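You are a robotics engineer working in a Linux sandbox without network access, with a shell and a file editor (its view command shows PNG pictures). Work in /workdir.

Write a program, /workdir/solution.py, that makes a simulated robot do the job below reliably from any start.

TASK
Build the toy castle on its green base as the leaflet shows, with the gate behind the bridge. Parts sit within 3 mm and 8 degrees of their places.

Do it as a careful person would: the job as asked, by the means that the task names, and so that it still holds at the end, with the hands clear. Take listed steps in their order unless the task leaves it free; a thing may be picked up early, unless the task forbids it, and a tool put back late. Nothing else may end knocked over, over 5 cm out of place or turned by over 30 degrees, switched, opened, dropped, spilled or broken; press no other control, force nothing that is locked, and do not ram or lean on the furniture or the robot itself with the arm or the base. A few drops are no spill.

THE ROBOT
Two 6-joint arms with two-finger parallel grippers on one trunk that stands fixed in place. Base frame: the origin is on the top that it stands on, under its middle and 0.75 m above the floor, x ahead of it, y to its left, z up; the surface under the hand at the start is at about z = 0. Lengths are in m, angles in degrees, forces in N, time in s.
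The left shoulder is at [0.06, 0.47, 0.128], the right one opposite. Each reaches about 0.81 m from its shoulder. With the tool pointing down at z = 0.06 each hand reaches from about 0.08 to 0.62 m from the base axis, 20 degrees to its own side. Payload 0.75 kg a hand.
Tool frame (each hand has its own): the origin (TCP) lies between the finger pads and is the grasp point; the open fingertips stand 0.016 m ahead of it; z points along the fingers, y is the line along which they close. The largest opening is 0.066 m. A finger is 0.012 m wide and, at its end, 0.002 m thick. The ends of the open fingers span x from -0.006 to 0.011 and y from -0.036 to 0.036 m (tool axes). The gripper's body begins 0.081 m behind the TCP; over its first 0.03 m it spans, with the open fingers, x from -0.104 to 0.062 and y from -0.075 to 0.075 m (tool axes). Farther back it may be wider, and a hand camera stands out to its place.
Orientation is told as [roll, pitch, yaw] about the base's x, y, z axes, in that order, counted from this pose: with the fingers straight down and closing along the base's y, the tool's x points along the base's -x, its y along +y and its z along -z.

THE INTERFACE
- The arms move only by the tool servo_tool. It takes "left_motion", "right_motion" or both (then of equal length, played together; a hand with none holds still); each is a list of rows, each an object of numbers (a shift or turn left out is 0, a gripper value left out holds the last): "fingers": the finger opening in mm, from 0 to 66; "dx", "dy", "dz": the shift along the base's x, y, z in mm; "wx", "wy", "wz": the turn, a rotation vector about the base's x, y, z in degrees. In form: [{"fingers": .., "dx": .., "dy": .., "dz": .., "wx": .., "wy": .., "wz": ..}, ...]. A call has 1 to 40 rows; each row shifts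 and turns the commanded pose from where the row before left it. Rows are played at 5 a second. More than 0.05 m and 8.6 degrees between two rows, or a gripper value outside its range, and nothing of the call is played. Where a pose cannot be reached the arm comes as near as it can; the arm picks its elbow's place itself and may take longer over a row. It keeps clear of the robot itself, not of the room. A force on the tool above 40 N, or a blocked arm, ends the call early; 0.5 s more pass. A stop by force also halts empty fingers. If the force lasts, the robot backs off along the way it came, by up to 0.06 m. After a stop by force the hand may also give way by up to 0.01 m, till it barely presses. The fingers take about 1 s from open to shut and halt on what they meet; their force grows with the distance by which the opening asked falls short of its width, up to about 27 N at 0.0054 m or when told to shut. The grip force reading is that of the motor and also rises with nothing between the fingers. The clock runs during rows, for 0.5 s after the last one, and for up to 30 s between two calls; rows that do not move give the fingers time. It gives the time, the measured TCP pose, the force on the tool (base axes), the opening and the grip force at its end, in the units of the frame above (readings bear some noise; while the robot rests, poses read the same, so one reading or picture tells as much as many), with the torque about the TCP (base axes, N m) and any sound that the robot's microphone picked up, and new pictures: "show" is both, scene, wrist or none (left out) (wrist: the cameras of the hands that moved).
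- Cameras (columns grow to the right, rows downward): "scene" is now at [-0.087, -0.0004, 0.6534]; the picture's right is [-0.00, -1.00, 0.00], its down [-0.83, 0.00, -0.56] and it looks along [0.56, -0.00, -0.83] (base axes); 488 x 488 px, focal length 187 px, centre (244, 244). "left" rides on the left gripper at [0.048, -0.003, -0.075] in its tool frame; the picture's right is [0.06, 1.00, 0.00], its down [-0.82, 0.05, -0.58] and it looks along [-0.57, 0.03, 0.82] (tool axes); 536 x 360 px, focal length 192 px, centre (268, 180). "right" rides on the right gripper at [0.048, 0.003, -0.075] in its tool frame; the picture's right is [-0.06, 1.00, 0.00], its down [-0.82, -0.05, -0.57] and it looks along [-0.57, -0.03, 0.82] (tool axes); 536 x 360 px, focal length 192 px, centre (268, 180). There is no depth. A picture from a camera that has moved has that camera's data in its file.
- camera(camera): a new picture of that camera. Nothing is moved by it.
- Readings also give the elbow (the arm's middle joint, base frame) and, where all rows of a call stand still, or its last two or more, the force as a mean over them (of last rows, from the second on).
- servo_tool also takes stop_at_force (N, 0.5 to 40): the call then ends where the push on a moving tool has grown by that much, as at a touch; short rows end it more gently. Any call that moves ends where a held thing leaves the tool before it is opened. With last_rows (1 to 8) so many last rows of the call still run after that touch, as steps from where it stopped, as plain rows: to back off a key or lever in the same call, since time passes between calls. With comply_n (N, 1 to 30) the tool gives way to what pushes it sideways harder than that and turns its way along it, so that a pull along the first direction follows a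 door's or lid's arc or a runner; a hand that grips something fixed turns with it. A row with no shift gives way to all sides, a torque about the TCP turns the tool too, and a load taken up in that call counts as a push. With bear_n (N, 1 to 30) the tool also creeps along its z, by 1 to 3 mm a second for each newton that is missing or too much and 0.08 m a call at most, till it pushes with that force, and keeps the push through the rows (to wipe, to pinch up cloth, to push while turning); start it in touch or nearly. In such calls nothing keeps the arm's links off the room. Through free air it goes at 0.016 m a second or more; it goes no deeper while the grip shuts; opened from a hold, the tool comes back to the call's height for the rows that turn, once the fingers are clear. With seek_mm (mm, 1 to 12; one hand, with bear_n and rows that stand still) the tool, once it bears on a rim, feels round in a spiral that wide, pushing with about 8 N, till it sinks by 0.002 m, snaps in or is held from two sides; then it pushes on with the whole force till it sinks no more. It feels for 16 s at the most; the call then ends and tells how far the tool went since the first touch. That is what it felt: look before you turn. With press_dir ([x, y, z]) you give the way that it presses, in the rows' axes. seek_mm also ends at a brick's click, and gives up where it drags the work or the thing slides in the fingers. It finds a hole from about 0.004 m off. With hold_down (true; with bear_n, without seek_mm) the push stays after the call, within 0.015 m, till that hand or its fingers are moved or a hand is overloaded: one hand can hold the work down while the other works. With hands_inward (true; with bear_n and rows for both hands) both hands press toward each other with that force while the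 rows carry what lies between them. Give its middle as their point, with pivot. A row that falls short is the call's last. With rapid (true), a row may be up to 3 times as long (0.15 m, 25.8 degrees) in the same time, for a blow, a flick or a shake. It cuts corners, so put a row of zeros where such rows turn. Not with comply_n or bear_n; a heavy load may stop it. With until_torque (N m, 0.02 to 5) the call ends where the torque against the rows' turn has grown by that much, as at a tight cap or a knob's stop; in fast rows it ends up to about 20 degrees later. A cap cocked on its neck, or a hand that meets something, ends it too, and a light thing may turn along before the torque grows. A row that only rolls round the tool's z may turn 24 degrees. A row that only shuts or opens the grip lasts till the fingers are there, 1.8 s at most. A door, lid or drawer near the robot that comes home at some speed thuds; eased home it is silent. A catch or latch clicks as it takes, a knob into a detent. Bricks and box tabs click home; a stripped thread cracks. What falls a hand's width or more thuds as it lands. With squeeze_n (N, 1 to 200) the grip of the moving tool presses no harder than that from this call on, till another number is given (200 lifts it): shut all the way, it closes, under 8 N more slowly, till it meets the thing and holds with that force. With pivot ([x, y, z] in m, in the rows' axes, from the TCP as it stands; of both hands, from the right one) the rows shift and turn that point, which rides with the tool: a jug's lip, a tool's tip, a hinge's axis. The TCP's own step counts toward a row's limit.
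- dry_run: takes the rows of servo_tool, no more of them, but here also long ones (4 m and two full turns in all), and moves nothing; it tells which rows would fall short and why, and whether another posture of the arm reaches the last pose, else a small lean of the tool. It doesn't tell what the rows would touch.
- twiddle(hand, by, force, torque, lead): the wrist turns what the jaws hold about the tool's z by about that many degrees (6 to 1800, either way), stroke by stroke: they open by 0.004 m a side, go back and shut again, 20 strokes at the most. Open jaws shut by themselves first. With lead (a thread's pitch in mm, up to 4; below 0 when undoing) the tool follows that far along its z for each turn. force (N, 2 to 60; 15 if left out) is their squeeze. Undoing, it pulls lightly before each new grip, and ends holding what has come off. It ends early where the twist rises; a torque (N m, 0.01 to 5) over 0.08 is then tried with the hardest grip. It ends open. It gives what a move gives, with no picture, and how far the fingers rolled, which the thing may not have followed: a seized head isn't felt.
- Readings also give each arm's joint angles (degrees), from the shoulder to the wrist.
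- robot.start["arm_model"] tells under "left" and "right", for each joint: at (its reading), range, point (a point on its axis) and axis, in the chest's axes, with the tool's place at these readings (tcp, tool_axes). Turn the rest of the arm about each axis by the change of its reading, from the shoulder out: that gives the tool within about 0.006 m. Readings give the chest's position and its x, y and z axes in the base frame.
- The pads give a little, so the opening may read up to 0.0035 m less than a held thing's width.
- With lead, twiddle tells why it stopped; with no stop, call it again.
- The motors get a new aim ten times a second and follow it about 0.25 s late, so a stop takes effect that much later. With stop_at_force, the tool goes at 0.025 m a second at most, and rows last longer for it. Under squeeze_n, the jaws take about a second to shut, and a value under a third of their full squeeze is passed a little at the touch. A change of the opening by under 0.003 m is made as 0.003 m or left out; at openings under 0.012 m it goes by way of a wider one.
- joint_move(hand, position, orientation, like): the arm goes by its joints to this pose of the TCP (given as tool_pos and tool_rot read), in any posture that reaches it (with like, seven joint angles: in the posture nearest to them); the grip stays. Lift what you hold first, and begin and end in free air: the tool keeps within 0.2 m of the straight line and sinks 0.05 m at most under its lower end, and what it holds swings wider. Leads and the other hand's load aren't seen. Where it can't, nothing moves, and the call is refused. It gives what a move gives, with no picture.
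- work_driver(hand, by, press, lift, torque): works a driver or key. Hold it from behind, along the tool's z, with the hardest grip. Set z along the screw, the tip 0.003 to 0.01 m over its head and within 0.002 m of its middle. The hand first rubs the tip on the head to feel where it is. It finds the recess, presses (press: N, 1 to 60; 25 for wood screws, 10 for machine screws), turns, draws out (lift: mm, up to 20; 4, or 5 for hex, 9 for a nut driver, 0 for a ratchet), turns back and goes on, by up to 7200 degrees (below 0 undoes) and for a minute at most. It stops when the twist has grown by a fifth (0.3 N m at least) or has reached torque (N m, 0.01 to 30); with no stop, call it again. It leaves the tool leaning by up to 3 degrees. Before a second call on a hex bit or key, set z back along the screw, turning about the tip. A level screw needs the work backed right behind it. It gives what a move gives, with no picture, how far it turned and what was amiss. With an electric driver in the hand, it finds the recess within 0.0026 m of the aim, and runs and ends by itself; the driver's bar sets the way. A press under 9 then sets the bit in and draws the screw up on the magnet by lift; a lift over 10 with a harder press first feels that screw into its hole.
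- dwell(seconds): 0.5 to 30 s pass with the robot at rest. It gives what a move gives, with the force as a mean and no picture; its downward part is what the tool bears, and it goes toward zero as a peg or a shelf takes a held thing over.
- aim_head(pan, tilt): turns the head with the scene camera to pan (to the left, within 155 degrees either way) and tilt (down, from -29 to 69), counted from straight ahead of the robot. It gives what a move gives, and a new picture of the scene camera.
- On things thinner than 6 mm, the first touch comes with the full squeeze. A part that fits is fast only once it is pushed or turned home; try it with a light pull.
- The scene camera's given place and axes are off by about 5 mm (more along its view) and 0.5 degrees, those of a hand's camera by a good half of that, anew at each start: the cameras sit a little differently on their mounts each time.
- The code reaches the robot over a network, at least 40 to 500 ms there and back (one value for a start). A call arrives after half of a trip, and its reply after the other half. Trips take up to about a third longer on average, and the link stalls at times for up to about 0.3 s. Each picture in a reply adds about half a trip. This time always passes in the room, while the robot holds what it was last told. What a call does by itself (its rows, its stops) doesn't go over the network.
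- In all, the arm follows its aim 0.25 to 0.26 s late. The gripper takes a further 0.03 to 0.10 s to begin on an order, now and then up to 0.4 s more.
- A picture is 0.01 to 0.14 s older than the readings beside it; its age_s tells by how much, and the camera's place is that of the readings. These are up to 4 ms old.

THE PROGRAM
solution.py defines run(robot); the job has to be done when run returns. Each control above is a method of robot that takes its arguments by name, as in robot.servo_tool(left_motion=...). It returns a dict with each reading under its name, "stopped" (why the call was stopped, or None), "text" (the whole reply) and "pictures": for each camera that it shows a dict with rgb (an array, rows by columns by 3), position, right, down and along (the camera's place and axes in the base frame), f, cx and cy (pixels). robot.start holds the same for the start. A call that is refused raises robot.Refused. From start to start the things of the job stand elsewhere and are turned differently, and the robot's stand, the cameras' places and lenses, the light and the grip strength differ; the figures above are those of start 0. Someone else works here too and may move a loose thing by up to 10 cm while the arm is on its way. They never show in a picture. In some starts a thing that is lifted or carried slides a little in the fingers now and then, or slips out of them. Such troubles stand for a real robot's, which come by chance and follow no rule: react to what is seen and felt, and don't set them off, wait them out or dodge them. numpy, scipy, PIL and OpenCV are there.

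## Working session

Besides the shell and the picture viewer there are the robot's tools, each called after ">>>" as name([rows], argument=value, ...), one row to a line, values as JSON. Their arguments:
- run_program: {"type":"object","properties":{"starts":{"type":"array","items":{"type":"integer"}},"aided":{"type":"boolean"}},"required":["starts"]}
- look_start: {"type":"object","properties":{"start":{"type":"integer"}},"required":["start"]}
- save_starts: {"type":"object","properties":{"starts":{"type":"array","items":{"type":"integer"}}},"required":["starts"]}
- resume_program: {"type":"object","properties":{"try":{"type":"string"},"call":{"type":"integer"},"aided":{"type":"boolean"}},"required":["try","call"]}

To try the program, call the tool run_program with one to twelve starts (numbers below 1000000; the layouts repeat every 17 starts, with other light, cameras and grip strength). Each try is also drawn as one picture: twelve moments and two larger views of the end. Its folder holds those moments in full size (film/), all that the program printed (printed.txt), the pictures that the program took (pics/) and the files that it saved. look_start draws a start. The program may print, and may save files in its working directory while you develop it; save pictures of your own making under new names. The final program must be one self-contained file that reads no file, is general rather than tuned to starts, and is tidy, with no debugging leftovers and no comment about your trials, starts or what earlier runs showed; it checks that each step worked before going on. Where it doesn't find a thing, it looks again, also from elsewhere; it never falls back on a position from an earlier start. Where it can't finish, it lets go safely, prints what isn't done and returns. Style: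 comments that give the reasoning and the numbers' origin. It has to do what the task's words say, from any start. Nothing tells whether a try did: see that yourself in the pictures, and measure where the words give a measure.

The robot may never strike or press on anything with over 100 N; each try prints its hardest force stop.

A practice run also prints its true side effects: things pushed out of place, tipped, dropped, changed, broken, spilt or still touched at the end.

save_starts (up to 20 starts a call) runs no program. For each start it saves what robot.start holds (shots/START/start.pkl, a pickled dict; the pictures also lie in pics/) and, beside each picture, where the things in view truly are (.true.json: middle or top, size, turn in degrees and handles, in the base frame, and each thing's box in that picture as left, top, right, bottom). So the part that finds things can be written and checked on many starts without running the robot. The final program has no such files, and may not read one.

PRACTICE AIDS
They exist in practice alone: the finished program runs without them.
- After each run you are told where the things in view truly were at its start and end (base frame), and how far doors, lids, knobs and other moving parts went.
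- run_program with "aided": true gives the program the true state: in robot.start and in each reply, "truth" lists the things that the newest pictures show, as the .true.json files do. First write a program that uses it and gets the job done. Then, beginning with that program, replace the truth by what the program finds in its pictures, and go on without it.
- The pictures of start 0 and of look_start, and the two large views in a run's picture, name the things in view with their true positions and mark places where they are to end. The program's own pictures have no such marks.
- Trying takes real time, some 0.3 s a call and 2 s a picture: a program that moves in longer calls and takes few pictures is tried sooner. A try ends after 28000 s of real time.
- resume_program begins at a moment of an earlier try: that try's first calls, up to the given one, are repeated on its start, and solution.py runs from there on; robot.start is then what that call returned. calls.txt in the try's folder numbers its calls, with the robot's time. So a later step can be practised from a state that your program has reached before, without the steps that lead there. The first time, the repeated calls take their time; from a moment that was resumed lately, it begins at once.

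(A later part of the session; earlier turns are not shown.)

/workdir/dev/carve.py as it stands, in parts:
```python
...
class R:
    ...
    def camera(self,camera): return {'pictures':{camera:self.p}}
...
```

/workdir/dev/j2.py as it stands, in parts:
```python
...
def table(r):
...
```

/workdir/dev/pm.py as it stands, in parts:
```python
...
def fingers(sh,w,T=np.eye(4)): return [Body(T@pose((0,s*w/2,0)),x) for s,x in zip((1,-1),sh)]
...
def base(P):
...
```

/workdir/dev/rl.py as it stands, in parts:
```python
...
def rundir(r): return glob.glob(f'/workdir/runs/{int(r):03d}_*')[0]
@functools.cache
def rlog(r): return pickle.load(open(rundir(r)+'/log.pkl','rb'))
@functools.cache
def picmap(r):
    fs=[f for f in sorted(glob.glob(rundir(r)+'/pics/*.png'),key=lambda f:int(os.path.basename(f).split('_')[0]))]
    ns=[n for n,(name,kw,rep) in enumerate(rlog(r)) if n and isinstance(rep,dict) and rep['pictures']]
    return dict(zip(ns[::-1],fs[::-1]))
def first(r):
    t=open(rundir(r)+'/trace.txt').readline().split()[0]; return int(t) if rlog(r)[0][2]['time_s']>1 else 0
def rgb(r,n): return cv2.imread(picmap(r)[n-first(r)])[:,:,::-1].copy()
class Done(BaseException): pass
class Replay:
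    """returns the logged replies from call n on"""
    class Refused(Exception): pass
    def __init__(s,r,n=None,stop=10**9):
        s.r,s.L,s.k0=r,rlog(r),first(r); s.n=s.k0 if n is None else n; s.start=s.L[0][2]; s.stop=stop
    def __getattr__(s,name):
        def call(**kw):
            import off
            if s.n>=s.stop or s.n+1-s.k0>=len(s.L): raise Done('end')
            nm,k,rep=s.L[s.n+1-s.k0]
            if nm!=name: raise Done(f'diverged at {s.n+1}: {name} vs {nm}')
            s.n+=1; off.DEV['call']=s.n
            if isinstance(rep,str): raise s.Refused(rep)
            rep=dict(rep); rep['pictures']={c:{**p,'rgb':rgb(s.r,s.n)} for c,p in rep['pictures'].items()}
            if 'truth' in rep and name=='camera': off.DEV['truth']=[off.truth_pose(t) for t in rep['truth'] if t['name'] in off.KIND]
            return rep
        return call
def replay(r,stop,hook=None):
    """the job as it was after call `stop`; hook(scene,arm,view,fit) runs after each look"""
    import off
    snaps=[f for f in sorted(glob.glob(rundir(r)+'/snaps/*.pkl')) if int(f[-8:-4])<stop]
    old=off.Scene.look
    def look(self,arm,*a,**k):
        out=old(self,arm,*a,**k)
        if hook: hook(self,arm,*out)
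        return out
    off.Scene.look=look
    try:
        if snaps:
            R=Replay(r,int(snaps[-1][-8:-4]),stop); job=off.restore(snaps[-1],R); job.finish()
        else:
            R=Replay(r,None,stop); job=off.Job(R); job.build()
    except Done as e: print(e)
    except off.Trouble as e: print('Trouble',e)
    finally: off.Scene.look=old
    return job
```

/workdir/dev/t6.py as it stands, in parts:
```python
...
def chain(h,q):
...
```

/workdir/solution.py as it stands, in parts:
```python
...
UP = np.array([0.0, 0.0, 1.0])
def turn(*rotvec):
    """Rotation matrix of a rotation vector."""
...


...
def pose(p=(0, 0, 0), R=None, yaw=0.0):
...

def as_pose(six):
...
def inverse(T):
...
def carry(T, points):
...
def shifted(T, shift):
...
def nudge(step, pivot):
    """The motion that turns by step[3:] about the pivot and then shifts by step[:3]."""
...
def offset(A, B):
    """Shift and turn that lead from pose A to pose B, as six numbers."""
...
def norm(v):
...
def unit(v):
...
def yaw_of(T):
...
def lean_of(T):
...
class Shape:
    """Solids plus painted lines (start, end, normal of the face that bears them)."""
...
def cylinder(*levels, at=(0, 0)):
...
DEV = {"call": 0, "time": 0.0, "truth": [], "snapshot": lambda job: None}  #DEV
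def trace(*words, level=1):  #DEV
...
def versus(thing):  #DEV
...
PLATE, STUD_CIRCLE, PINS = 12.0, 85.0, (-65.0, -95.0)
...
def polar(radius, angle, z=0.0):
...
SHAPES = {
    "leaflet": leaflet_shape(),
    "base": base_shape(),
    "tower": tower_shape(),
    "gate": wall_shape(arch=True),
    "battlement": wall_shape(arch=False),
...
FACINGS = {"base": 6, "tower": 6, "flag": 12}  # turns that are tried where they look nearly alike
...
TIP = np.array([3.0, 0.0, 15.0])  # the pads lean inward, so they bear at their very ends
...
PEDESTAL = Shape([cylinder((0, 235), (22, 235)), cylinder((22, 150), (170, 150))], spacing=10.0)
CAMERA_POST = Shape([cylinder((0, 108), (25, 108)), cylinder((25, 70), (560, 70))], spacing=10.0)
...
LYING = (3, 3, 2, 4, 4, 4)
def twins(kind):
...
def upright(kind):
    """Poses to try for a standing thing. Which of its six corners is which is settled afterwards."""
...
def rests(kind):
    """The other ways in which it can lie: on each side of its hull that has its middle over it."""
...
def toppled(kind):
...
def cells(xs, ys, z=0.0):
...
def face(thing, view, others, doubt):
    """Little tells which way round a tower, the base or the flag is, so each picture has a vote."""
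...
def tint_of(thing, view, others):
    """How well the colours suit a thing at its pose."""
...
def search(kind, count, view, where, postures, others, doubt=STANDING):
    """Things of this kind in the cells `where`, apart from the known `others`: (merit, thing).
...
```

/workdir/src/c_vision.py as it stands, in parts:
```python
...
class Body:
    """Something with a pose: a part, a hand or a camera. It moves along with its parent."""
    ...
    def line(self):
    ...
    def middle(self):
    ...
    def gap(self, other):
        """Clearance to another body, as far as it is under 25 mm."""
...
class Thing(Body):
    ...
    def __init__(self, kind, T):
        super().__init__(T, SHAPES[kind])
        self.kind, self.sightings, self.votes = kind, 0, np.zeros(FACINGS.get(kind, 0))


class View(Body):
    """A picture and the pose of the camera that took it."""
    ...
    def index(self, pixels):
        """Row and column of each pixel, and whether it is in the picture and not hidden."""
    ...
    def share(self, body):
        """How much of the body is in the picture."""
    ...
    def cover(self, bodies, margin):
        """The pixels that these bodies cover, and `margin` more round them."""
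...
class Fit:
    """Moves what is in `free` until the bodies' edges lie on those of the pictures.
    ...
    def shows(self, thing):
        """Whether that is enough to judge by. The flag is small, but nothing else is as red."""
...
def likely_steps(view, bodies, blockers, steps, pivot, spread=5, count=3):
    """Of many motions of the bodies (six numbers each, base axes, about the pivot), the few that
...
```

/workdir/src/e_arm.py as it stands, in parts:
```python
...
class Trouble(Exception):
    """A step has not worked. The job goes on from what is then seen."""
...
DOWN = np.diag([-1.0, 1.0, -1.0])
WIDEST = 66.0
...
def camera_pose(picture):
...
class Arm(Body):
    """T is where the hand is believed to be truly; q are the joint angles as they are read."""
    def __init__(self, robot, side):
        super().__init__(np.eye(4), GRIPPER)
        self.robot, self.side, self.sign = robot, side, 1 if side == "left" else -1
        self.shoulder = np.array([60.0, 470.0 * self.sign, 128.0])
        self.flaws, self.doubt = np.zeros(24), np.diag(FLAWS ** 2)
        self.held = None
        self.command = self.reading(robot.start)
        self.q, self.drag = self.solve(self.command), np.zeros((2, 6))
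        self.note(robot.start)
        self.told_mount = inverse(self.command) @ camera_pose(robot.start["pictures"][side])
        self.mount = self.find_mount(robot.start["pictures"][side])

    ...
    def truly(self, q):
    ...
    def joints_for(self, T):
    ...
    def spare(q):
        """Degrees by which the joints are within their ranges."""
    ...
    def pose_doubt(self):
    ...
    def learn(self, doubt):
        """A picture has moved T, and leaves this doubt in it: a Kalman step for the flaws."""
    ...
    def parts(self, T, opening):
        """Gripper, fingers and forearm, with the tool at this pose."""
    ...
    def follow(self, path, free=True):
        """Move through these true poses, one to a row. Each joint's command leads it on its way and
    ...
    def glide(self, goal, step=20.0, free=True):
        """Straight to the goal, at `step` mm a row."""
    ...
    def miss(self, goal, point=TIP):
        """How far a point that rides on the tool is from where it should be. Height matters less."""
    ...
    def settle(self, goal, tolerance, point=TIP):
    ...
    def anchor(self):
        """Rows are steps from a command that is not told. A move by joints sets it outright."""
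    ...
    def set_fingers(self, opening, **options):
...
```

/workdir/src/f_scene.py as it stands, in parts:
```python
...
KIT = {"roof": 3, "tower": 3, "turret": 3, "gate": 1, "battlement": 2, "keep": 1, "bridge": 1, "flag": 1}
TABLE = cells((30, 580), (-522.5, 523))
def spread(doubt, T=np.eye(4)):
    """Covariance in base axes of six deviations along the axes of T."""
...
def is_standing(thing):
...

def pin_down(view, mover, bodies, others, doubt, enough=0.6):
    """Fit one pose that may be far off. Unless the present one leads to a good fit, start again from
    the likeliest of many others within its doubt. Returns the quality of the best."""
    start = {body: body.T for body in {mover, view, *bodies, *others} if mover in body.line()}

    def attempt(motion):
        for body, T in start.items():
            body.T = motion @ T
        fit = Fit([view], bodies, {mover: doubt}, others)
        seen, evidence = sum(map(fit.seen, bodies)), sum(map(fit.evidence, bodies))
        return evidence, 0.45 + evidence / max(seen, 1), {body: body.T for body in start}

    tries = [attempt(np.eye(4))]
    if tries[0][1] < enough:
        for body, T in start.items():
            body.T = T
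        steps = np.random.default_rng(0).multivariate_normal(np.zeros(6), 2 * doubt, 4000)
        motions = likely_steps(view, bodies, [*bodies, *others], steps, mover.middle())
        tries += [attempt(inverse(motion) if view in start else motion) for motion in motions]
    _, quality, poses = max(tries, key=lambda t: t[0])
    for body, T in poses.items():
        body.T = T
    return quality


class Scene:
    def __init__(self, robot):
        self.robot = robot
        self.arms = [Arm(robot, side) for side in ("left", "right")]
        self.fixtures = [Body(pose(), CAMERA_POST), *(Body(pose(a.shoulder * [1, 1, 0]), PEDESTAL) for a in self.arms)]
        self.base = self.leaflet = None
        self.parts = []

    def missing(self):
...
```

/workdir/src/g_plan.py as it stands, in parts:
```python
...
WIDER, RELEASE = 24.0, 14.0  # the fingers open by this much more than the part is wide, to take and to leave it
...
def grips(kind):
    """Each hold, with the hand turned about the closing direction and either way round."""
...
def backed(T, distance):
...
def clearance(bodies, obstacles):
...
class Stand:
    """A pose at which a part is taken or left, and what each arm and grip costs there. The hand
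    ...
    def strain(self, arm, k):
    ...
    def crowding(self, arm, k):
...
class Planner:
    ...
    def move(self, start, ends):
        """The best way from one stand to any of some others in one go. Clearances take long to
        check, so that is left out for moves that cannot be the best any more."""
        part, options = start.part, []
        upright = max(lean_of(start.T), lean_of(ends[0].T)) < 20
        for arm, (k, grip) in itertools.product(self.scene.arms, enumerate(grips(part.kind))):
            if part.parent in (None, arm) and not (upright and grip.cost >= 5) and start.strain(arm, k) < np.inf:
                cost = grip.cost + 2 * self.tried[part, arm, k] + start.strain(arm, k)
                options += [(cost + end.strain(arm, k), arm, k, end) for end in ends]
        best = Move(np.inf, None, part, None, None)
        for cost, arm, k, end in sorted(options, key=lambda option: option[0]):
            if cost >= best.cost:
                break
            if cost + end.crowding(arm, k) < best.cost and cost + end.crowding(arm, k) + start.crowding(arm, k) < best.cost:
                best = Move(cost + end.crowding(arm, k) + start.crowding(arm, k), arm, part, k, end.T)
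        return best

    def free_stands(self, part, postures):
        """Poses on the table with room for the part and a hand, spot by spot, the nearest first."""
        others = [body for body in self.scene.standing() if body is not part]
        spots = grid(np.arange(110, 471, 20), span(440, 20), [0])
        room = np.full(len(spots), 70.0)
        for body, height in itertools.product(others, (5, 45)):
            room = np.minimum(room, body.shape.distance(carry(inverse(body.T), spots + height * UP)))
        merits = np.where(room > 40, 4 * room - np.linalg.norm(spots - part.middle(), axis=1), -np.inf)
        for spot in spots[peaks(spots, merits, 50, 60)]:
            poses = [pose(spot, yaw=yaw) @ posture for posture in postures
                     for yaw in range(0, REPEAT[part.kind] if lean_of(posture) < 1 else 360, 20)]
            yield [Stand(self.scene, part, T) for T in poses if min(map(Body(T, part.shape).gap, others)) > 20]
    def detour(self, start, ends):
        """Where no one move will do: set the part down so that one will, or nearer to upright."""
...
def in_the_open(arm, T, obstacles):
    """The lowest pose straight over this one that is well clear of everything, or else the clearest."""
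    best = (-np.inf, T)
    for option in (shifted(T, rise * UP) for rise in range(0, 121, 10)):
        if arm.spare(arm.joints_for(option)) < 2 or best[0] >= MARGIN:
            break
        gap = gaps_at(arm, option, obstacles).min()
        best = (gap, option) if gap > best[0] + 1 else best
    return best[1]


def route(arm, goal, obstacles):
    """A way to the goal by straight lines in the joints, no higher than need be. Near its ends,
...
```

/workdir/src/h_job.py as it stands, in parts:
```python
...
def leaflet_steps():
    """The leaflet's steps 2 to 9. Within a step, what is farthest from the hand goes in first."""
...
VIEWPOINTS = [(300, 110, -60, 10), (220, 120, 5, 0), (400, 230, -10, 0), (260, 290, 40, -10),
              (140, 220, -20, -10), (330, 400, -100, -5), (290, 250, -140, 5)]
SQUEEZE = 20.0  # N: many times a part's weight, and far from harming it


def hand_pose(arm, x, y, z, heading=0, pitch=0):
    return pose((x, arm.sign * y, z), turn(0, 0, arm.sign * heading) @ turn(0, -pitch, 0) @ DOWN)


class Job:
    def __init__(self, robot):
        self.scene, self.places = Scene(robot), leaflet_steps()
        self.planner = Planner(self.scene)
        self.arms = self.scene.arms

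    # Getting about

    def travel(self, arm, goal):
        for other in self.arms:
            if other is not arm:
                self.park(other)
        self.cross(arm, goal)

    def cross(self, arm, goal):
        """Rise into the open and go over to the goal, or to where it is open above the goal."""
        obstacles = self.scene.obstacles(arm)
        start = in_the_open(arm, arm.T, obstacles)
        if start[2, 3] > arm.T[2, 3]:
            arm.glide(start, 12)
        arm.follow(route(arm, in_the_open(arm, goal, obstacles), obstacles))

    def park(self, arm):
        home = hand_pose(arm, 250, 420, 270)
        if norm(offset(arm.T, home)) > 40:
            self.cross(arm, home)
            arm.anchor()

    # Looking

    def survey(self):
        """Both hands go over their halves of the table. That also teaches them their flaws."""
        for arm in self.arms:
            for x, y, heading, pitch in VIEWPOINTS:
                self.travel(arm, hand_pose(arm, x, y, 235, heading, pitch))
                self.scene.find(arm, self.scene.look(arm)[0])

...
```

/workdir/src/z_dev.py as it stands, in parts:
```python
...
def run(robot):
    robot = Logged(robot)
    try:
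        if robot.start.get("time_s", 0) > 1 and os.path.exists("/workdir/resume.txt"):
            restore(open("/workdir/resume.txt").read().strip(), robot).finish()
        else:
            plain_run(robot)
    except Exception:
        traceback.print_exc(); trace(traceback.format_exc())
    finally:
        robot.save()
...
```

```bash
cd /workdir; python - <<'EOF'
p='/workdir/src/f_scene.py'; s=open(p).read()
i=s.index("class Scene:")
s=s[:i]+'''@functools.cache
def halo(kind):
    """Where a loose part may be once someone has moved it by up to 100 mm."""
    height = SHAPES[kind].corners[:, 2].max() - 6
    return Shape([cylinder((-100, 270), (height, 270))], spacing=20.0)


class Scene:
    def __init__(self, robot):
        self.robot = robot
        self.arms = [Arm(robot, side) for side in ("left", "right")]
        self.fixtures = [Body(pose(), CAMERA_POST), *(Body(pose(a.shoulder * [1, 1, 0]), PEDESTAL) for a in self.arms)]
        self.base = self.leaflet = None
        self.parts, self.lost = [], []

    def missing(self):
        counts = {kind: count - sum(part.kind == kind for part in self.parts) for kind, count in KIT.items()}
        return {kind: count for kind, count in counts.items() if count}

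    def forget(self, part):
        trace("  FORGET", part.kind, part.T[:3, 3])  #DEV
        self.parts.remove(part)
        self.lost.append(part)
        part.parent = None

    def standing(self):
        """All that is there, but for the arms and what they hold."""
        bodies = [*self.fixtures, self.leaflet, self.base, *self.parts]
        return [body for body in bodies if body and body.parent not in self.arms]

    def obstacles(self, arm):
        """All that this arm must keep clear of."""
        other = self.arms[arm is self.arms[0]]
        return self.standing() + other.parts(other.T, other.opening)

    def halos(self):
        return [Body(pose(part.middle() * [1, 1, 0]), halo(part.kind)) for part in self.parts + self.lost if not part.parent]

    def doubt(self, thing):
        """How far a thing may be from where it was last seen, when nothing has touched it."""
        if thing is self.base:
            return spread((1, 1, 0.02, 0.02, 0.02, 0.4))
        if thing.parent is self.base:
            return spread((0.4, 0.4, 0.05, 0.05, 0.05, 1))
        if thing.parent:  # flat pads leave it free to slide along them and to turn between them
            return spread((1, 0.4, 1, 0.5, 1.5, 3 if thing.kind == "flag" else 0.6), thing.parent.T)
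        if is_standing(thing):
            return spread((1.5, 1.5, 0.02, 0.02, 0.02, 8 if thing.kind == "flag" else 2))
        return spread((1.5, 1.5, 1, 2, 2, 2))

    def look(self, arm, touched=None):
        """Take a picture with this hand and correct all that it shows. `touched` gives wider doubts
        for things that may have moved. Returns the view, and for each thing that shows well enough
        the quality of its fit."""
        view, touched = arm.view(), touched or {}
        others = self.obstacles(arm)
        near = [thing for thing in [self.base, *self.parts] if thing is not arm.held
                and norm(thing.middle() - view.T[:3, 3]) < 480 and view.share(thing) > 0]
        if arm.held:
            pin_down(view, arm.held, [arm.held], (), 9 * self.doubt(arm.held))
            others.append(arm.held)
        steady = [thing for thing in near if thing not in touched] or near
        if steady:
            pin_down(view, arm, steady, others, arm.pose_doubt() + spread((1.5, 1.5, 0.5, 0.1, 0.1, 0.3)))
        for thing in near:
            if thing in touched:
                pin_down(view, thing, [thing], others, touched[thing])
        things, qualities = near + [arm.held] * bool(arm.held), {}
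        # What does not fit must not pull the rest along: go again without it.
        start = {body: body.T for body in (arm, view, self.base, *self.parts)}
        while things:
            fit = Fit([view], things, {arm: arm.pose_doubt(), **{t: self.doubt(t) for t in things}}, others, (4, 2.5, 2))
            qualities.update({thing: fit.quality(thing) for thing in things if fit.shows(thing)})
            fitting = [thing for thing in things if qualities.get(thing, 1) > 0.42]
            trace(" look", arm.side, "moved", offset(arm.truly(arm.q), arm.T), " ".join(f"{t.kind[:4]}{'*' * (t is arm.held)}:{fit.quality(t):.2f}/{fit.seen(t):.0f}{versus(t) if t is arm.held or t is self.base or t in touched else ''}" for t in things if fit.shows(t)))  #DEV
            if fitting == things:
                arm.learn(fit.doubt(arm))
                break
            things = fitting
            for body, T in start.items():
                body.T = T
        for thing in near:
            if thing in self.parts and thing.kind in FACINGS and not thing.parent and is_standing(thing) and thing in things:
                if np.ptp(np.sort(thing.votes)[-2:]) < 120:
                    face(thing, view, others, self.doubt(thing))
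            if qualities.get(thing, 1) < 0.5 and not thing.parent:
                qualities[thing] = self.recheck(thing, qualities[thing], view, others)
        return view, qualities

    def recheck(self, thing, before, view, others):
        """A loose thing is not seen well at its pose: look round that, and forget it if it is gone."""
        wide = (5, 5, 0.02, 0.02, 0.02, 3 if thing is self.base else 8) if is_standing(thing) else (3, 3, 3, 5, 5, 5)
        start = thing.T  #DEV
        quality = pin_down(view, thing, [thing], others, spread(wide), least=max(0.55, before + 0.15))
        trace("  recheck", thing.kind, start[:3, 3], f"{before:.2f} -> {quality:.2f} tint {tint_of(thing, view, others):.2f}", offset(start, thing.T))  #DEV
        if not quality and before < 0.33 and thing is not self.base:
            self.forget(thing)
        return quality or before

    def find(self, arm, view, lying):
        """Look through a picture for the parts that are missing."""
        where, others, found = [cell for cell in TABLE if norm(cell - view.T[:3, 3]) < 450], self.obstacles(arm), []
        if lying:
            where += list(carry(self.base.T, cells((-82.5, 83), (-82.5, 83), PLATE)))
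        for kind, count in self.missing().items():
            found += search(kind, count, view, where, upright(kind), others)
            if lying:
                found += search(kind, count, view, where, toppled(kind), others, LYING)
        for _, thing in sorted(found, key=lambda pair: -pair[0]):
            if thing.kind in self.missing() and all(thing.gap(other) > -3 for other in self.obstacles(arm)):
                trace("  found", thing.kind, thing.T[:3, 3], round(yaw_of(thing.T)), "lean", round(lean_of(thing.T)), round(_), versus(thing))  #DEV
                self.parts.append(thing)
        self.lost = [part for part in self.lost if part.kind in self.missing()]

    def head_views(self):
        """A picture from the head, and for as long as more are asked for, others with it turned."""
        for aim in (None, (15, 48), (-15, 64), (0, 56)):
            reply = self.robot.aim_head(pan=aim[0], tilt=aim[1]) if aim else self.robot.camera(camera="scene")
            view = View(reply["pictures"]["scene"], camera_pose(reply["pictures"]["scene"]))
            view.hidden |= view.cover([body for arm in self.arms for body in arm.parts(arm.T, arm.opening)], 0)
            yield view

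    def find_base(self):
        """Find the base, and the leaflet that the arms must keep clear of."""
        for view in self.head_views():
            found = search("base", 1, view, cells((140, 530), (-192.5, 193)), upright("base"), ())
            self.base = found[0][1] if found else self.base
            found = search("leaflet", 1, view, cells((415, 640), (-220, 220)), upright("leaflet"), [self.base] * bool(self.base))
            self.leaflet = found[0][1] if found else self.leaflet
            if self.base and self.leaflet:
                break
        if not self.base:
            raise Trouble("the base is not to be seen")
        trace("base", self.base.T[:3, 3], yaw_of(self.base.T), "leaflet", self.leaflet and self.leaflet.T[:3, 3])  #DEV

    def follow_base(self):
        """Find the base again with all that is built on it, which someone may have moved."""
        castle = [thing for thing in [self.base, *self.parts] if self.base in thing.line()]
        for view, reach in zip(self.head_views(), (40, 60, 60, 80)):
            for doubt in (3, 3, 0.02, 0.02, 0.02, 1), (reach, reach, 0.02, 0.02, 0.02, 8):
                if pin_down(view, self.base, castle, (), spread(doubt), least=0.55):
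                    trace("base", self.base.T[:3, 3], yaw_of(self.base.T), versus(self.base))  #DEV
                    return
        raise Trouble("the base is not to be seen")
'''
i=s.index("def pin_down"); j=s.index("@functools.cache\ndef halo")
s=s[:i]+'''def pin_down(view, mover, bodies, others, doubt, least=0.47):
    """Fit one pose that may be far off. Unless the present one leads to a good fit, start again from
    the likeliest of many others within its doubt. Returns the quality of the best; if that is under
    `least`, all stays as it was and the answer is 0."""
    start = {body: body.T for body in {mover, view, *bodies, *others} if mover in body.line()}

    def restore(poses, motion=np.eye(4)):
        for body, T in poses.items():
            body.T = motion @ T

    def attempt(motion):
        restore(start, motion)
        fit = Fit([view], bodies, {mover: doubt}, others)
        seen, evidence = sum(map(fit.seen, bodies)), sum(map(fit.evidence, bodies))
        return evidence, 0.45 + evidence / max(seen, 1), {body: body.T for body in start}

    tries = [attempt(np.eye(4))]
    if tries[0][1] < 0.6:
        restore(start)
        steps = np.random.default_rng(0).multivariate_normal(np.zeros(6), 2 * doubt, 4000)
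        motions = likely_steps(view, bodies, [*bodies, *others], steps, mover.middle())
        tries += [attempt(inverse(motion) if view in start else motion) for motion in motions]
    _, quality, poses = max(tries, key=lambda t: t[0])
    restore(poses if quality >= least else start)
    return quality * (quality >= least)


'''+s[j:]
open(p,'w').write(s)
p='/workdir/src/c_vision.py'; s=open(p).read()
s=s.replace("self.kind, self.sightings, self.votes = kind, 0, np.zeros","self.kind, self.votes = kind, np.zeros")
open(p,'w').write(s)
p='/workdir/src/e_arm.py'; s=open(p).read()
s=s.replace("        self.held = None\n","        self.held = self.grip = None\n")
open(p,'w').write(s)
p='/workdir/src/g_plan.py'; s=open(p).read()
s=s.replace("for rise in range(0, 121, 10))","for rise in range(0, 161, 10))")
s=s.replace('''        return best


def turns_needed''','''        return best

    def resting_place(self, arm):
        """A pose on the table at which this hand can leave what it holds, upright if it can be."""
        for postures in ([np.eye(4)], rests(arm.held.kind)):
            for stands in self.free_stands(arm.held, postures):
                for stand in sorted(stands, key=lambda stand: stand.strain(arm, arm.grip)):
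                    if stand.strain(arm, arm.grip) < 6 and stand.crowding(arm, arm.grip) < 2:
                        return stand.T
        raise Trouble(f"there is no room to set the {arm.held.kind} down")


def turns_needed''')
open(p,'w').write(s)

p='/workdir/src/h_job.py'; s=open(p).read()
i=s.index("def hand_pose")
s=s[:i]+'''def hand_pose(arm, x, y, z, heading=0, pitch=0):
    return pose((x, arm.sign * y, z), turn(0, 0, arm.sign * heading) @ turn(0, -pitch, 0) @ DOWN)


class Job:
    def __init__(self, robot):
        self.scene, self.places = Scene(robot), leaflet_steps()
        self.planner = Planner(self.scene)
        self.arms = self.scene.arms
        self.chance = np.random.default_rng(0)

    # Getting about

    def travel(self, arm, goal):
        for other in self.arms:
            if other is not arm:
                self.park(other)
        self.cross(arm, goal)

    def cross(self, arm, goal):
        """Rise into the open and go over to the goal, or to where it is open above the goal."""
        obstacles = self.scene.obstacles(arm) + self.scene.halos()
        start = in_the_open(arm, arm.T, obstacles)
        if start[2, 3] > arm.T[2, 3]:
            arm.glide(start, 12)
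        arm.follow(route(arm, in_the_open(arm, goal, obstacles), obstacles))

    def park(self, arm):
        home = hand_pose(arm, 250, 420, 270)
        if norm(offset(arm.T, home)) > 40:
            self.cross(arm, home)
            arm.anchor()

    # Looking

    def viewpoints(self):
        return [(arm, hand_pose(arm, x, y, 235, heading, pitch)) for arm in self.arms for x, y, heading, pitch in VIEWPOINTS]

    def viewpoints_round(self, point):
        """Up to four poses from which a hand's camera sees this point between the fingers."""
        found = []
        for arm in sorted(self.arms, key=lambda arm: norm(arm.shoulder - point)):
            for swing in (0, 60, -60):
                heading = yaw_of(np.c_[point - arm.shoulder]) + swing
                R = turn(0, 0, heading) @ turn(0, -15, 0) @ DOWN
                T = pose(point + polar(-125, heading, max(120, 200 - point[2])), R)
                if arm.spare(arm.joints_for(T)) > 4:
                    found.append((arm, T))
        return found[:4]

    def tour(self, viewpoints, touched=None):
        """Look from each of these poses that can be reached."""
        for arm, T in viewpoints:
            try:
                self.travel(arm, T)
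            except Trouble as trouble:
                print(f"A viewpoint is left out: {trouble}.")
            else:
                if arm.opening < WIDEST - 4:
                    arm.set_fingers(WIDEST)
                yield arm, *self.scene.look(arm, touched)

    def survey(self):
        """Both hands go over their halves of the table. That also teaches them their flaws."""
        self.scene.find_base()
        for arm, view, _ in self.tour(self.viewpoints()):
            self.scene.find(arm, view, lying=False)

    def hunt(self):
        """Look for what is missing: round where it last was, then all over from other poses."""
        scene = self.scene
        near = [viewpoint for part in scene.lost for viewpoint in self.viewpoints_round(part.middle() * [1, 1, 0])]
        far = [(arm, nudge(self.chance.normal(0, (20, 20, 5, 0, 0, 12)), T[:3, 3]) @ T) for arm, T in self.viewpoints()]
        if scene.lost:
            far.sort(key=lambda viewpoint: norm(viewpoint[1][:2, 3] - scene.lost[0].T[:2, 3]))
        for arm, view, _ in self.tour(near + far):
            scene.find(arm, view, lying=True)
            if not scene.missing():
                return
        raise Trouble(f"not to be found: {', '.join(scene.missing())}")

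    # Places

    def sits_well(self, place):
        """Whether the part is within the task's 3 mm and 8 degrees, less the doubt in the pictures."""
        goal = self.scene.base.T @ place.T
        errors = [offset(goal @ twin, place.part.T) for twin in twins(place.kind)]
        trace("  sits", place.kind, min(errors, key=lambda error: norm(error[3:])), versus(place.part), versus(self.scene.base))  #DEV
        return norm(errors[0][:3]) < 2.7 and min(norm(error[3:]) for error in errors) < 6.5

    def confirm(self, place, arm):
        """See that a part sits in its place, from here or else from other sides. If it does not, it
        is a loose part again."""
        scene, part = self.scene, place.part
        touched = {part: spread((1.5, 1.5, 0.05, 0.05, 0.05, 3))}
        looks = itertools.chain([(arm, *scene.look(arm, touched))], self.tour(self.viewpoints_round(part.middle()), touched))
        for arm, view, qualities in looks:
            if qualities.get(part, 0) > 0.55 and self.sits_well(place):
                return
        place.part = part.parent = None
        if not pin_down(view, part, [part], scene.obstacles(arm), spread((3, 3, 5, 5, 5, 5)), least=0.6):
            scene.forget(part)
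        raise Trouble(f"a {part.kind} is not in its place")

    def inspect(self):
        """Look at the castle from both sides, and more closely at what does not show well."""
        scene, best = self.scene, collections.Counter()
        viewpoints = self.viewpoints_round(carry(scene.base.T, 50 * UP))
        for arm, _, qualities in self.tour(dict(reversed(viewpoints)).items()):
            best |= qualities
        for place in self.places:
            if place.part and not (best[place.part] > 0.55 and self.sits_well(place)):
                trace("  inspect", place.kind, best[place.part])  #DEV
                self.confirm(place, arm)

    def seat(self, place):
        """The pose to aim at. Pegs and slots have about 1 mm of play, so it follows the parts that
        hold it, as far as it must. Towers use theirs to make room for the walls."""
        T = self.scene.base.T @ place.T
        under = [holder.part.T if holder.part else self.seat(holder) for holder in place.on]
        if place.kind == "tower":
            return T @ pose((-0.8, 0, 0))
        if len(under) == 2:
            slots = [min((carry(tower, polar(29, a)) for a in (-30, 30)), key=lambda p: norm(p - T[:3, 3])) for tower in under]
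            along = (slots[0] - slots[1]) * np.sign((slots[0] - slots[1]) @ T[:3, 0])
            return pose([*((slots[0] + slots[1]) / 2)[:2], T[2, 3]], yaw=np.degrees(np.arctan2(along[1], along[0])))
        if under:
            aside = (under[0][:3, 3] - T[:3, 3]) * [1, 1, 0]
            twist = offset(T, under[0])[5] / 2 if place.kind == "turret" else 0
            return shifted(T, aside - unit(aside) * min(norm(aside), 0.5)) @ pose(yaw=twist)
        return T

    # Handling

    def take(self, move):
        """Come up to the part with a look at each stage, shut the fingers on it and lift it."""
        scene, arm, part, grip = self.scene, move.arm, move.part, grips(move.part.kind)[move.grip]
        expected = part.T
        self.travel(arm, backed(part.T @ grip.T, grip.back))
        arm.set_fingers(grip.width + WIDER)
        if arm.miss(backed(part.T @ grip.T, grip.back)) > 15:
            scene.look(arm)
        for distance in (grip.back, 0):
            others = [body for body in scene.standing() if body is not part]
            if scene.missing() or norm(offset(expected, part.T)) > 12 or clearance(arm.parts(part.T @ grip.T, arm.opening), others) < 1.5:
                raise Trouble(f"things are not where they were, near the {part.kind}")
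            arm.glide(backed(part.T @ grip.T, distance), 15)
            view, qualities = scene.look(arm)
            if part in scene.parts and (qualities.get(part, 0) < 0.45 or tint_of(part, view, others) < 0.25):
                scene.forget(part)
            trace("  tint", tint_of(part, view, others))  #DEV
        if part not in scene.parts:
            raise Trouble(f"the {part.kind} is not between the fingers")
        arm.settle(part.T @ grip.T, 1.2)
        trace(" grasp error", offset(arm.T, part.T @ grip.T), versus(part))  #DEV
        arm.set_fingers(0, squeeze_n=SQUEEZE)
        trace(" closed", arm.opening, grip.width, arm.squeeze)  #DEV
        if not -4.5 < arm.opening - grip.width < 2.5:
            arm.set_fingers(grip.width + WIDER)
            arm.glide(backed(arm.T, grip.back), 15)
            raise Trouble(f"the fingers have not shut on the {part.kind} as they should")
        # The pads have centred and squared it; along them it is where it was seen.
        off = offset(np.eye(4), inverse(arm.T) @ part.T @ grip.T) * [1, 0, 1, 0, 1, part.kind == "flag"]
        part.T, part.parent = arm.T @ as_pose(off) @ inverse(grip.T), arm
        arm.held, arm.grip = part, move.grip
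        arm.glide(shifted(arm.T, 30 * UP), 10)

    def put(self, arm, seat, entries):
        """Lower the held part to the pose that seat() gives, and let go of it there. The arm is soft:
        where the part lands on a rim, it stays behind its command and presses with only 2 to 4 N."""
        part, scene, hover = arm.held, self.scene, entries[0] + 4

        def above(height):
            return shifted(seat(), height * UP + aside) @ inverse(part.T) @ arm.T

        def look():
            qualities = scene.look(arm, {scene.base: spread((1.5, 1.5, 0.02, 0.02, 0.02, 0.7))} if attempt else None)[1]
            if qualities.get(part, 0) < 0.42:
                raise Trouble(f"the {part.kind} is not in the fingers as it was")
            if entries[0] and qualities.get(scene.base, 1) < 0.42:
                raise Trouble("the base is not where it was")

        def reaches(height):
            arm.glide(above(height), 4, free=False)
            trace(" down to", height, "left", offset(arm.T, above(height)))  #DEV
            return arm.T[2, 3] - above(height)[2, 3] < 3.5

        def is_at(height):
            look()
            error = offset(shifted(seat(), height * UP), part.T)
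            trace(" is at", height, error)  #DEV
            return error[2] < 3.5 and norm(error[3:5]) < 3

        attempt, aside = 0, np.zeros(3)
        self.travel(arm, above(hover + 15))
        look()
        for attempt in range(TRIES):
            # The pictures may be off by a few tenths of a mm, so later tries scatter a little.
            aside = self.chance.normal(0, 0.08 * attempt, 3) * [1, 1, 0]
            others = [body for body in scene.standing() if body is not part]
            if min(clearance(arm.parts(above(height), arm.opening + RELEASE), others) for height in (0, hover / 2)) < 0.5:
                raise Trouble(f"the {part.kind} has slid too far in the fingers")
            arm.glide(above(hover), 10)
            for _ in range(3):
                look()
                trace(" hover error", offset(part.T, shifted(seat(), hover * UP)))  #DEV
                near = arm.miss(above(hover)) < 3
                arm.settle(above(hover), 0.9, carry(inverse(arm.T), part.T[:3, 3]))
                if near:
                    break
            trace(" entry error", offset(part.T, shifted(seat(), hover * UP)))  #DEV
            stages = [entry - 7 for entry in entries if entry > 20]
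            if all(map(reaches, stages)) and (len(stages) < 2 or is_at(stages[-1])) and reaches(0) and is_at(0):
                break
            arm.glide(above(hover + 8), 10, free=False)
        else:
            raise Trouble(f"the {part.kind} does not go in")
        back = TIP[2] - carry(inverse(arm.T) @ part.T, part.shape.corners)[:, 2].min() + 20
        arm.set_fingers(arm.opening + RELEASE + 1)
        part.parent = arm.held = None
        # It drops the last bit and stands level.
        goal = seat()
        part.T = pose([*part.T[:2, 3], goal[2, 3]], turn(0, 0, offset(goal, part.T)[5]) @ goal[:3, :3])
        arm.glide(backed(arm.T, max(back, 55)), 15)

    def set_down(self, arm, T):
        part = arm.held
        self.put(arm, lambda: T, [0])
        self.scene.look(arm, {part: 2 * self.scene.doubt(part)})

    def choose(self, place):
        """The next move toward filling this place, and whether it ends there. Like parts are
        shared out among the places that are left so that all of them come easiest."""
        scene, planner = self.scene, self.planner
        places = [other for other in self.places if other.kind == place.kind and not other.part]
        starts = [Stand(scene, part, part.T) for part in scene.parts if part.kind == place.kind and not part.parent]
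        ends = [[Stand(scene, starts[0].part, self.seat(other) @ twin, other.entries[0] + 20, RELEASE)
                 for twin in twins(place.kind)] for other in places]
        moves = [[planner.move(start, stands) for stands in ends] for start in starts]
        costs = [[min(move.cost, 15) if lean_of(start.T) < 20 else 15 for move in row] for start, row in zip(starts, moves)]
        shares = itertools.permutations(range(len(starts)))
        first = min(shares, key=lambda share: sum(costs[n][m] for m, n in enumerate(share[:len(places)])))[0]
        if costs[first][0] < 15:
            return moves[first][0], True
        return planner.detour(starts[first], ends[0]), False

    def fill(self, place):
        """One move toward filling this place."""
        move, direct = self.choose(place)
        if move.cost == np.inf:
            raise Trouble(f"no way is found to take a {place.kind}")
        arm, part = move.arm, move.part
        trace("MOVE", place.kind, arm.side, "direct" if direct else "detour", f"cost {move.cost:.1f}", "from", part.T[:3, 3], "to", move.goal[:3, 3], "pitch", np.degrees(np.arcsin(-(move.goal @ grips(part.kind)[move.grip].T)[2, :2])))  #DEV
        twin = inverse(self.seat(place)) @ move.goal
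        self.planner.tried[part, arm, move.grip] += 1
        self.take(move)
        if direct:
            self.put(arm, lambda: self.seat(place) @ twin, place.entries)
            part.parent, place.part = self.scene.base, part
            self.confirm(place, arm)
        else:
            self.set_down(arm, move.goal)

    # The whole

    def free_hands(self):
        """Set down what is held, or note that it has slipped out, and take both hands aside."""
        for arm in self.arms:
            if arm.held:
                arm.set_fingers(0, squeeze_n=SQUEEZE)
                if arm.opening < 1:
                    self.scene.forget(arm.held)
                    arm.held = None
                else:
                    self.set_down(arm, self.planner.resting_place(arm))
        for arm in sorted(self.arms, key=lambda arm: abs(arm.T[1, 3])):
            self.park(arm)

    def step(self, shaken):
        """Do the next thing that is to be done. Returns whether there was any."""
        scene = self.scene
        if shaken:
            self.free_hands()
            if scene.base:
                scene.follow_base()
            else:
                self.survey()
        if scene.missing():
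            self.hunt()
        DEV["snapshot"](self)  #DEV
        if place := next((place for place in self.places if not place.part), None):
            self.fill(place)
        else:
            self.inspect()
            self.free_hands()
        return bool(place)

    def build(self):
        for arm in self.arms:
            arm.anchor()
        self.finish()

    def finish(self, shaken=True):
        troubles = 0
        for _ in range(STEPS):
            try:
                if not self.step(shaken):
                    print("The castle is built.")
                    return
                shaken = False
            except Trouble as trouble:
                print(f"Trouble: {trouble}.")
                trace("TROUBLE", trouble)  #DEV
                shaken, troubles = True, troubles + 1
                if troubles > PATIENCE:
                    break
        with contextlib.suppress(Trouble):
            self.free_hands()
        print("Not done:", ", ".join(place.kind for place in self.places if not place.part) or "the last check")


def run(robot):
    Job(robot).build()
'''
s=s.replace('''SQUEEZE = 20.0  # N: many times a part's weight, and far from harming it
''','''SQUEEZE = 20.0  # N: many times a part's weight, and far from harming it
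TRIES, PATIENCE, STEPS = 10, 6, 80
''')
s=s.replace("heading = yaw_of(np.c_[point - arm.shoulder]) + swing","heading = yaw_of((point - arm.shoulder)[:, None]) + swing")
open(p,'w').write(s)
p='/workdir/src/z_dev.py'; s=open(p).read()
s=s.replace("robot).finish()","robot).finish(False)")
open(p,'w').write(s)
p='/workdir/dev/rl.py'; s=open(p).read()
s=s.replace("job.finish()","job.finish(False)")
open(p,'w').write(s)
EOF
python build.py; python -m pyflakes solution.py 2>/dev/null | head
```

```text
1884 lines
```

>>> run_program(starts=[0,1], aided=true)

```text
start 0: the program ran to its end; ended at 933 s after 597 calls; force stops 0; side effects: none; picture: runs/010_start0/film.png
truly, at the start (base frame, m): castle base middle [0.319, 0.009, 0.013], turned -92.0 degrees; grey tower middle [0.25, 0.221, 0.035], turned -115.0 degrees; cream turret middle [0.342, 0.21, 0.035], turned -86.0 degrees; brown roof middle [0.326, -0.21, 0.05], turned -46.0 degrees; grey tower middle [0.247, 0.318, 0.035], turned 30.0 degrees; cream turret middle [0.351, 0.294, 0.035], turned -93.0 degrees; brown roof middle [0.45, -0.362, 0.05], turned -22.0 degrees; grey tower middle [0.124, 0.287, 0.035], turned 155.0 degrees; cream turret middle [0.325, 0.454, 0.035], turned -96.0 degrees; brown roof middle [0.302, -0.424, 0.05], turned -70.0 degrees; beige gate middle [0.149, -0.169, 0.029], turned -116.0 degrees; grey battlement middle [0.208, -0.232, 0.029], turned -96.0 degrees; grey battlement middle [0.207, -0.37, 0.029], turned -99.0 degrees; white keep middle [0.423, 0.204, 0.07], turned -107.0 degrees; brown bridge middle [0.439, -0.199, 0.009], turned -98.0 degrees
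truly, at the end (base frame, m): castle base middle [0.319, 0.009, 0.013], turned -92.0 degrees; grey tower middle [0.282, 0.081, 0.047], turned -92.0 degrees; cream turret middle [0.274, -0.063, 0.109], turned -152.0 degrees; brown roof middle [0.273, -0.063, 0.169], turned -122.0 degrees; grey tower middle [0.276, -0.06, 0.047], turned 28.0 degrees; cream turret middle [0.405, 0.005, 0.109], turned -92.0 degrees; brown roof middle [0.281, 0.085, 0.169], turned -62.0 degrees; grey tower middle [0.4, 0.006, 0.047], turned 148.0 degrees; cream turret middle [0.281, 0.084, 0.109], turned 88.0 degrees; brown roof middle [0.405, 0.005, 0.169], turned -123.0 degrees; beige gate middle [0.277, 0.01, 0.041], turned -92.0 degrees; grey battlement middle [0.339, -0.029, 0.041], turned -152.0 degrees; grey battlement middle [0.342, 0.045, 0.041], turned -33.0 degrees; white keep middle [0.32, 0.009, 0.082], turned -152.0 degrees; red flag middle [0.319, -0.001, 0.175], turned -91.0 degrees; brown bridge middle [0.239, 0.013, 0.021], turned -92.0 degrees
Trouble: stopped in row 20 (right hand): the held thing left the tool; the commanded pose is now the measured one.
Trouble: things are not where they were, near the turret.
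Trouble: things are not where they were, near the roof.
The castle is built.

start 1: the program ran to its end; ended at 3796 s after 2177 calls; force stops 0; side effects: castle wall is still touched; picture: runs/010_start1/film.png
truly, at the start (base frame, m): castle base middle [0.333, 0.0, 0.013], turned -90.0 degrees; grey tower middle [0.194, 0.204, 0.035], turned -106.0 degrees; cream turret middle [0.348, 0.205, 0.035], turned -110.0 degrees; brown roof middle [0.31, -0.217, 0.05], turned -66.0 degrees; grey tower middle [0.215, 0.3, 0.035], turned 36.0 degrees; cream turret middle [0.346, 0.325, 0.035], turned -92.0 degrees; brown roof middle [0.323, -0.332, 0.05], turned -60.0 degrees; grey tower middle [0.26, 0.408, 0.035], turned 176.0 degrees; cream turret middle [0.467, 0.43, 0.035], turned -111.0 degrees; brown roof middle [0.448, -0.309, 0.05], turned -72.0 degrees; beige gate middle [0.218, -0.185, 0.029], turned -76.0 degrees; grey battlement middle [0.157, -0.271, 0.029], turned -72.0 degrees; grey battlement middle [0.205, -0.428, 0.029], turned -74.0 degrees; white keep middle [0.433, 0.207, 0.07], turned -87.0 degrees; red flag middle [0.45, 0.271, 0.035], turned -70.0 degrees; brown bridge middle [0.409, -0.213, 0.009], turned -110.0 degrees
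truly, at the end (base frame, m): castle base middle [0.333, 0.0, 0.013], turned -90.0 degrees; grey tower middle [0.292, 0.071, 0.047], turned -89.0 degrees; cream turret middle [0.348, 0.205, 0.035], turned -110.0 degrees; brown roof middle [0.31, -0.217, 0.05], turned -66.0 degrees; grey tower middle [0.414, 0.0, 0.047], turned 150.0 degrees; cream turret middle [0.346, 0.325, 0.035], turned -92.0 degrees; brown roof middle [0.323, -0.332, 0.05], turned -60.0 degrees; grey tower middle [0.293, -0.07, 0.047], turned 29.0 degrees; cream turret middle [0.467, 0.43, 0.035], turned -111.0 degrees; brown roof middle [0.448, -0.309, 0.05], turned -72.0 degrees; beige gate middle [0.292, 0.001, 0.041], turned -90.0 degrees; grey battlement middle [0.355, -0.037, 0.041], turned -150.0 degrees; grey battlement middle [0.137, -0.166, 0.054], turned -20.0 degrees; white keep middle [0.433, 0.207, 0.07], turned -87.0 degrees; red flag middle [0.45, 0.271, 0.035], turned -70.0 degrees; brown bridge middle [0.409, -0.213, 0.009], turned -110.0 degrees
Trouble: the battlement does not go in.
Trouble: the battlement does not go in.
Trouble: the battlement does not go in.
Trouble: the battlement does not go in.
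Trouble: the battlement does not go in.
Trouble: the battlement does not go in.
Trouble: the battlement does not go in.
Not done: battlement, keep, bridge, turret, turret, turret, flag, roof, roof, roof
```

```bash
cd /workdir && ls && ls src dev runs | head -80 && wc -l src/*
```

```text
build.py
dev
ld.py
mont.py
old
pics
runs
shots
show.py
solution.py
src
start0
tab.py
tmp
dev:
cal.py
cal_finger.py
carve.py
e1.py
e2.py
e3.py
e4.py
j1.py
j2.py
off.py
p1.py
pm.py
rl.py
s1.py
s2.py
t1.py
t2.py
t3.py
t4.py
t5.py
t6.py
t7.py
tri.py
xlib.py

runs:
002_start1
003_start1
004_start1
005_start5
005_start8
006_start3
007_start0
008_start0
009_start0
010_start0
010_start1

src:
a_geom.py
b_shapes.py
c_vision.py
d_search.py
e_arm.py
f_scene.py
g_plan.py
h_job.py
z_dev.py
  211 src/a_geom.py
  150 src/b_shapes.py
  321 src/c_vision.py
  117 src/d_search.py
  239 src/e_arm.py
  192 src/f_scene.py
  215 src/g_plan.py
  366 src/h_job.py
   78 src/z_dev.py
 1889 total
```

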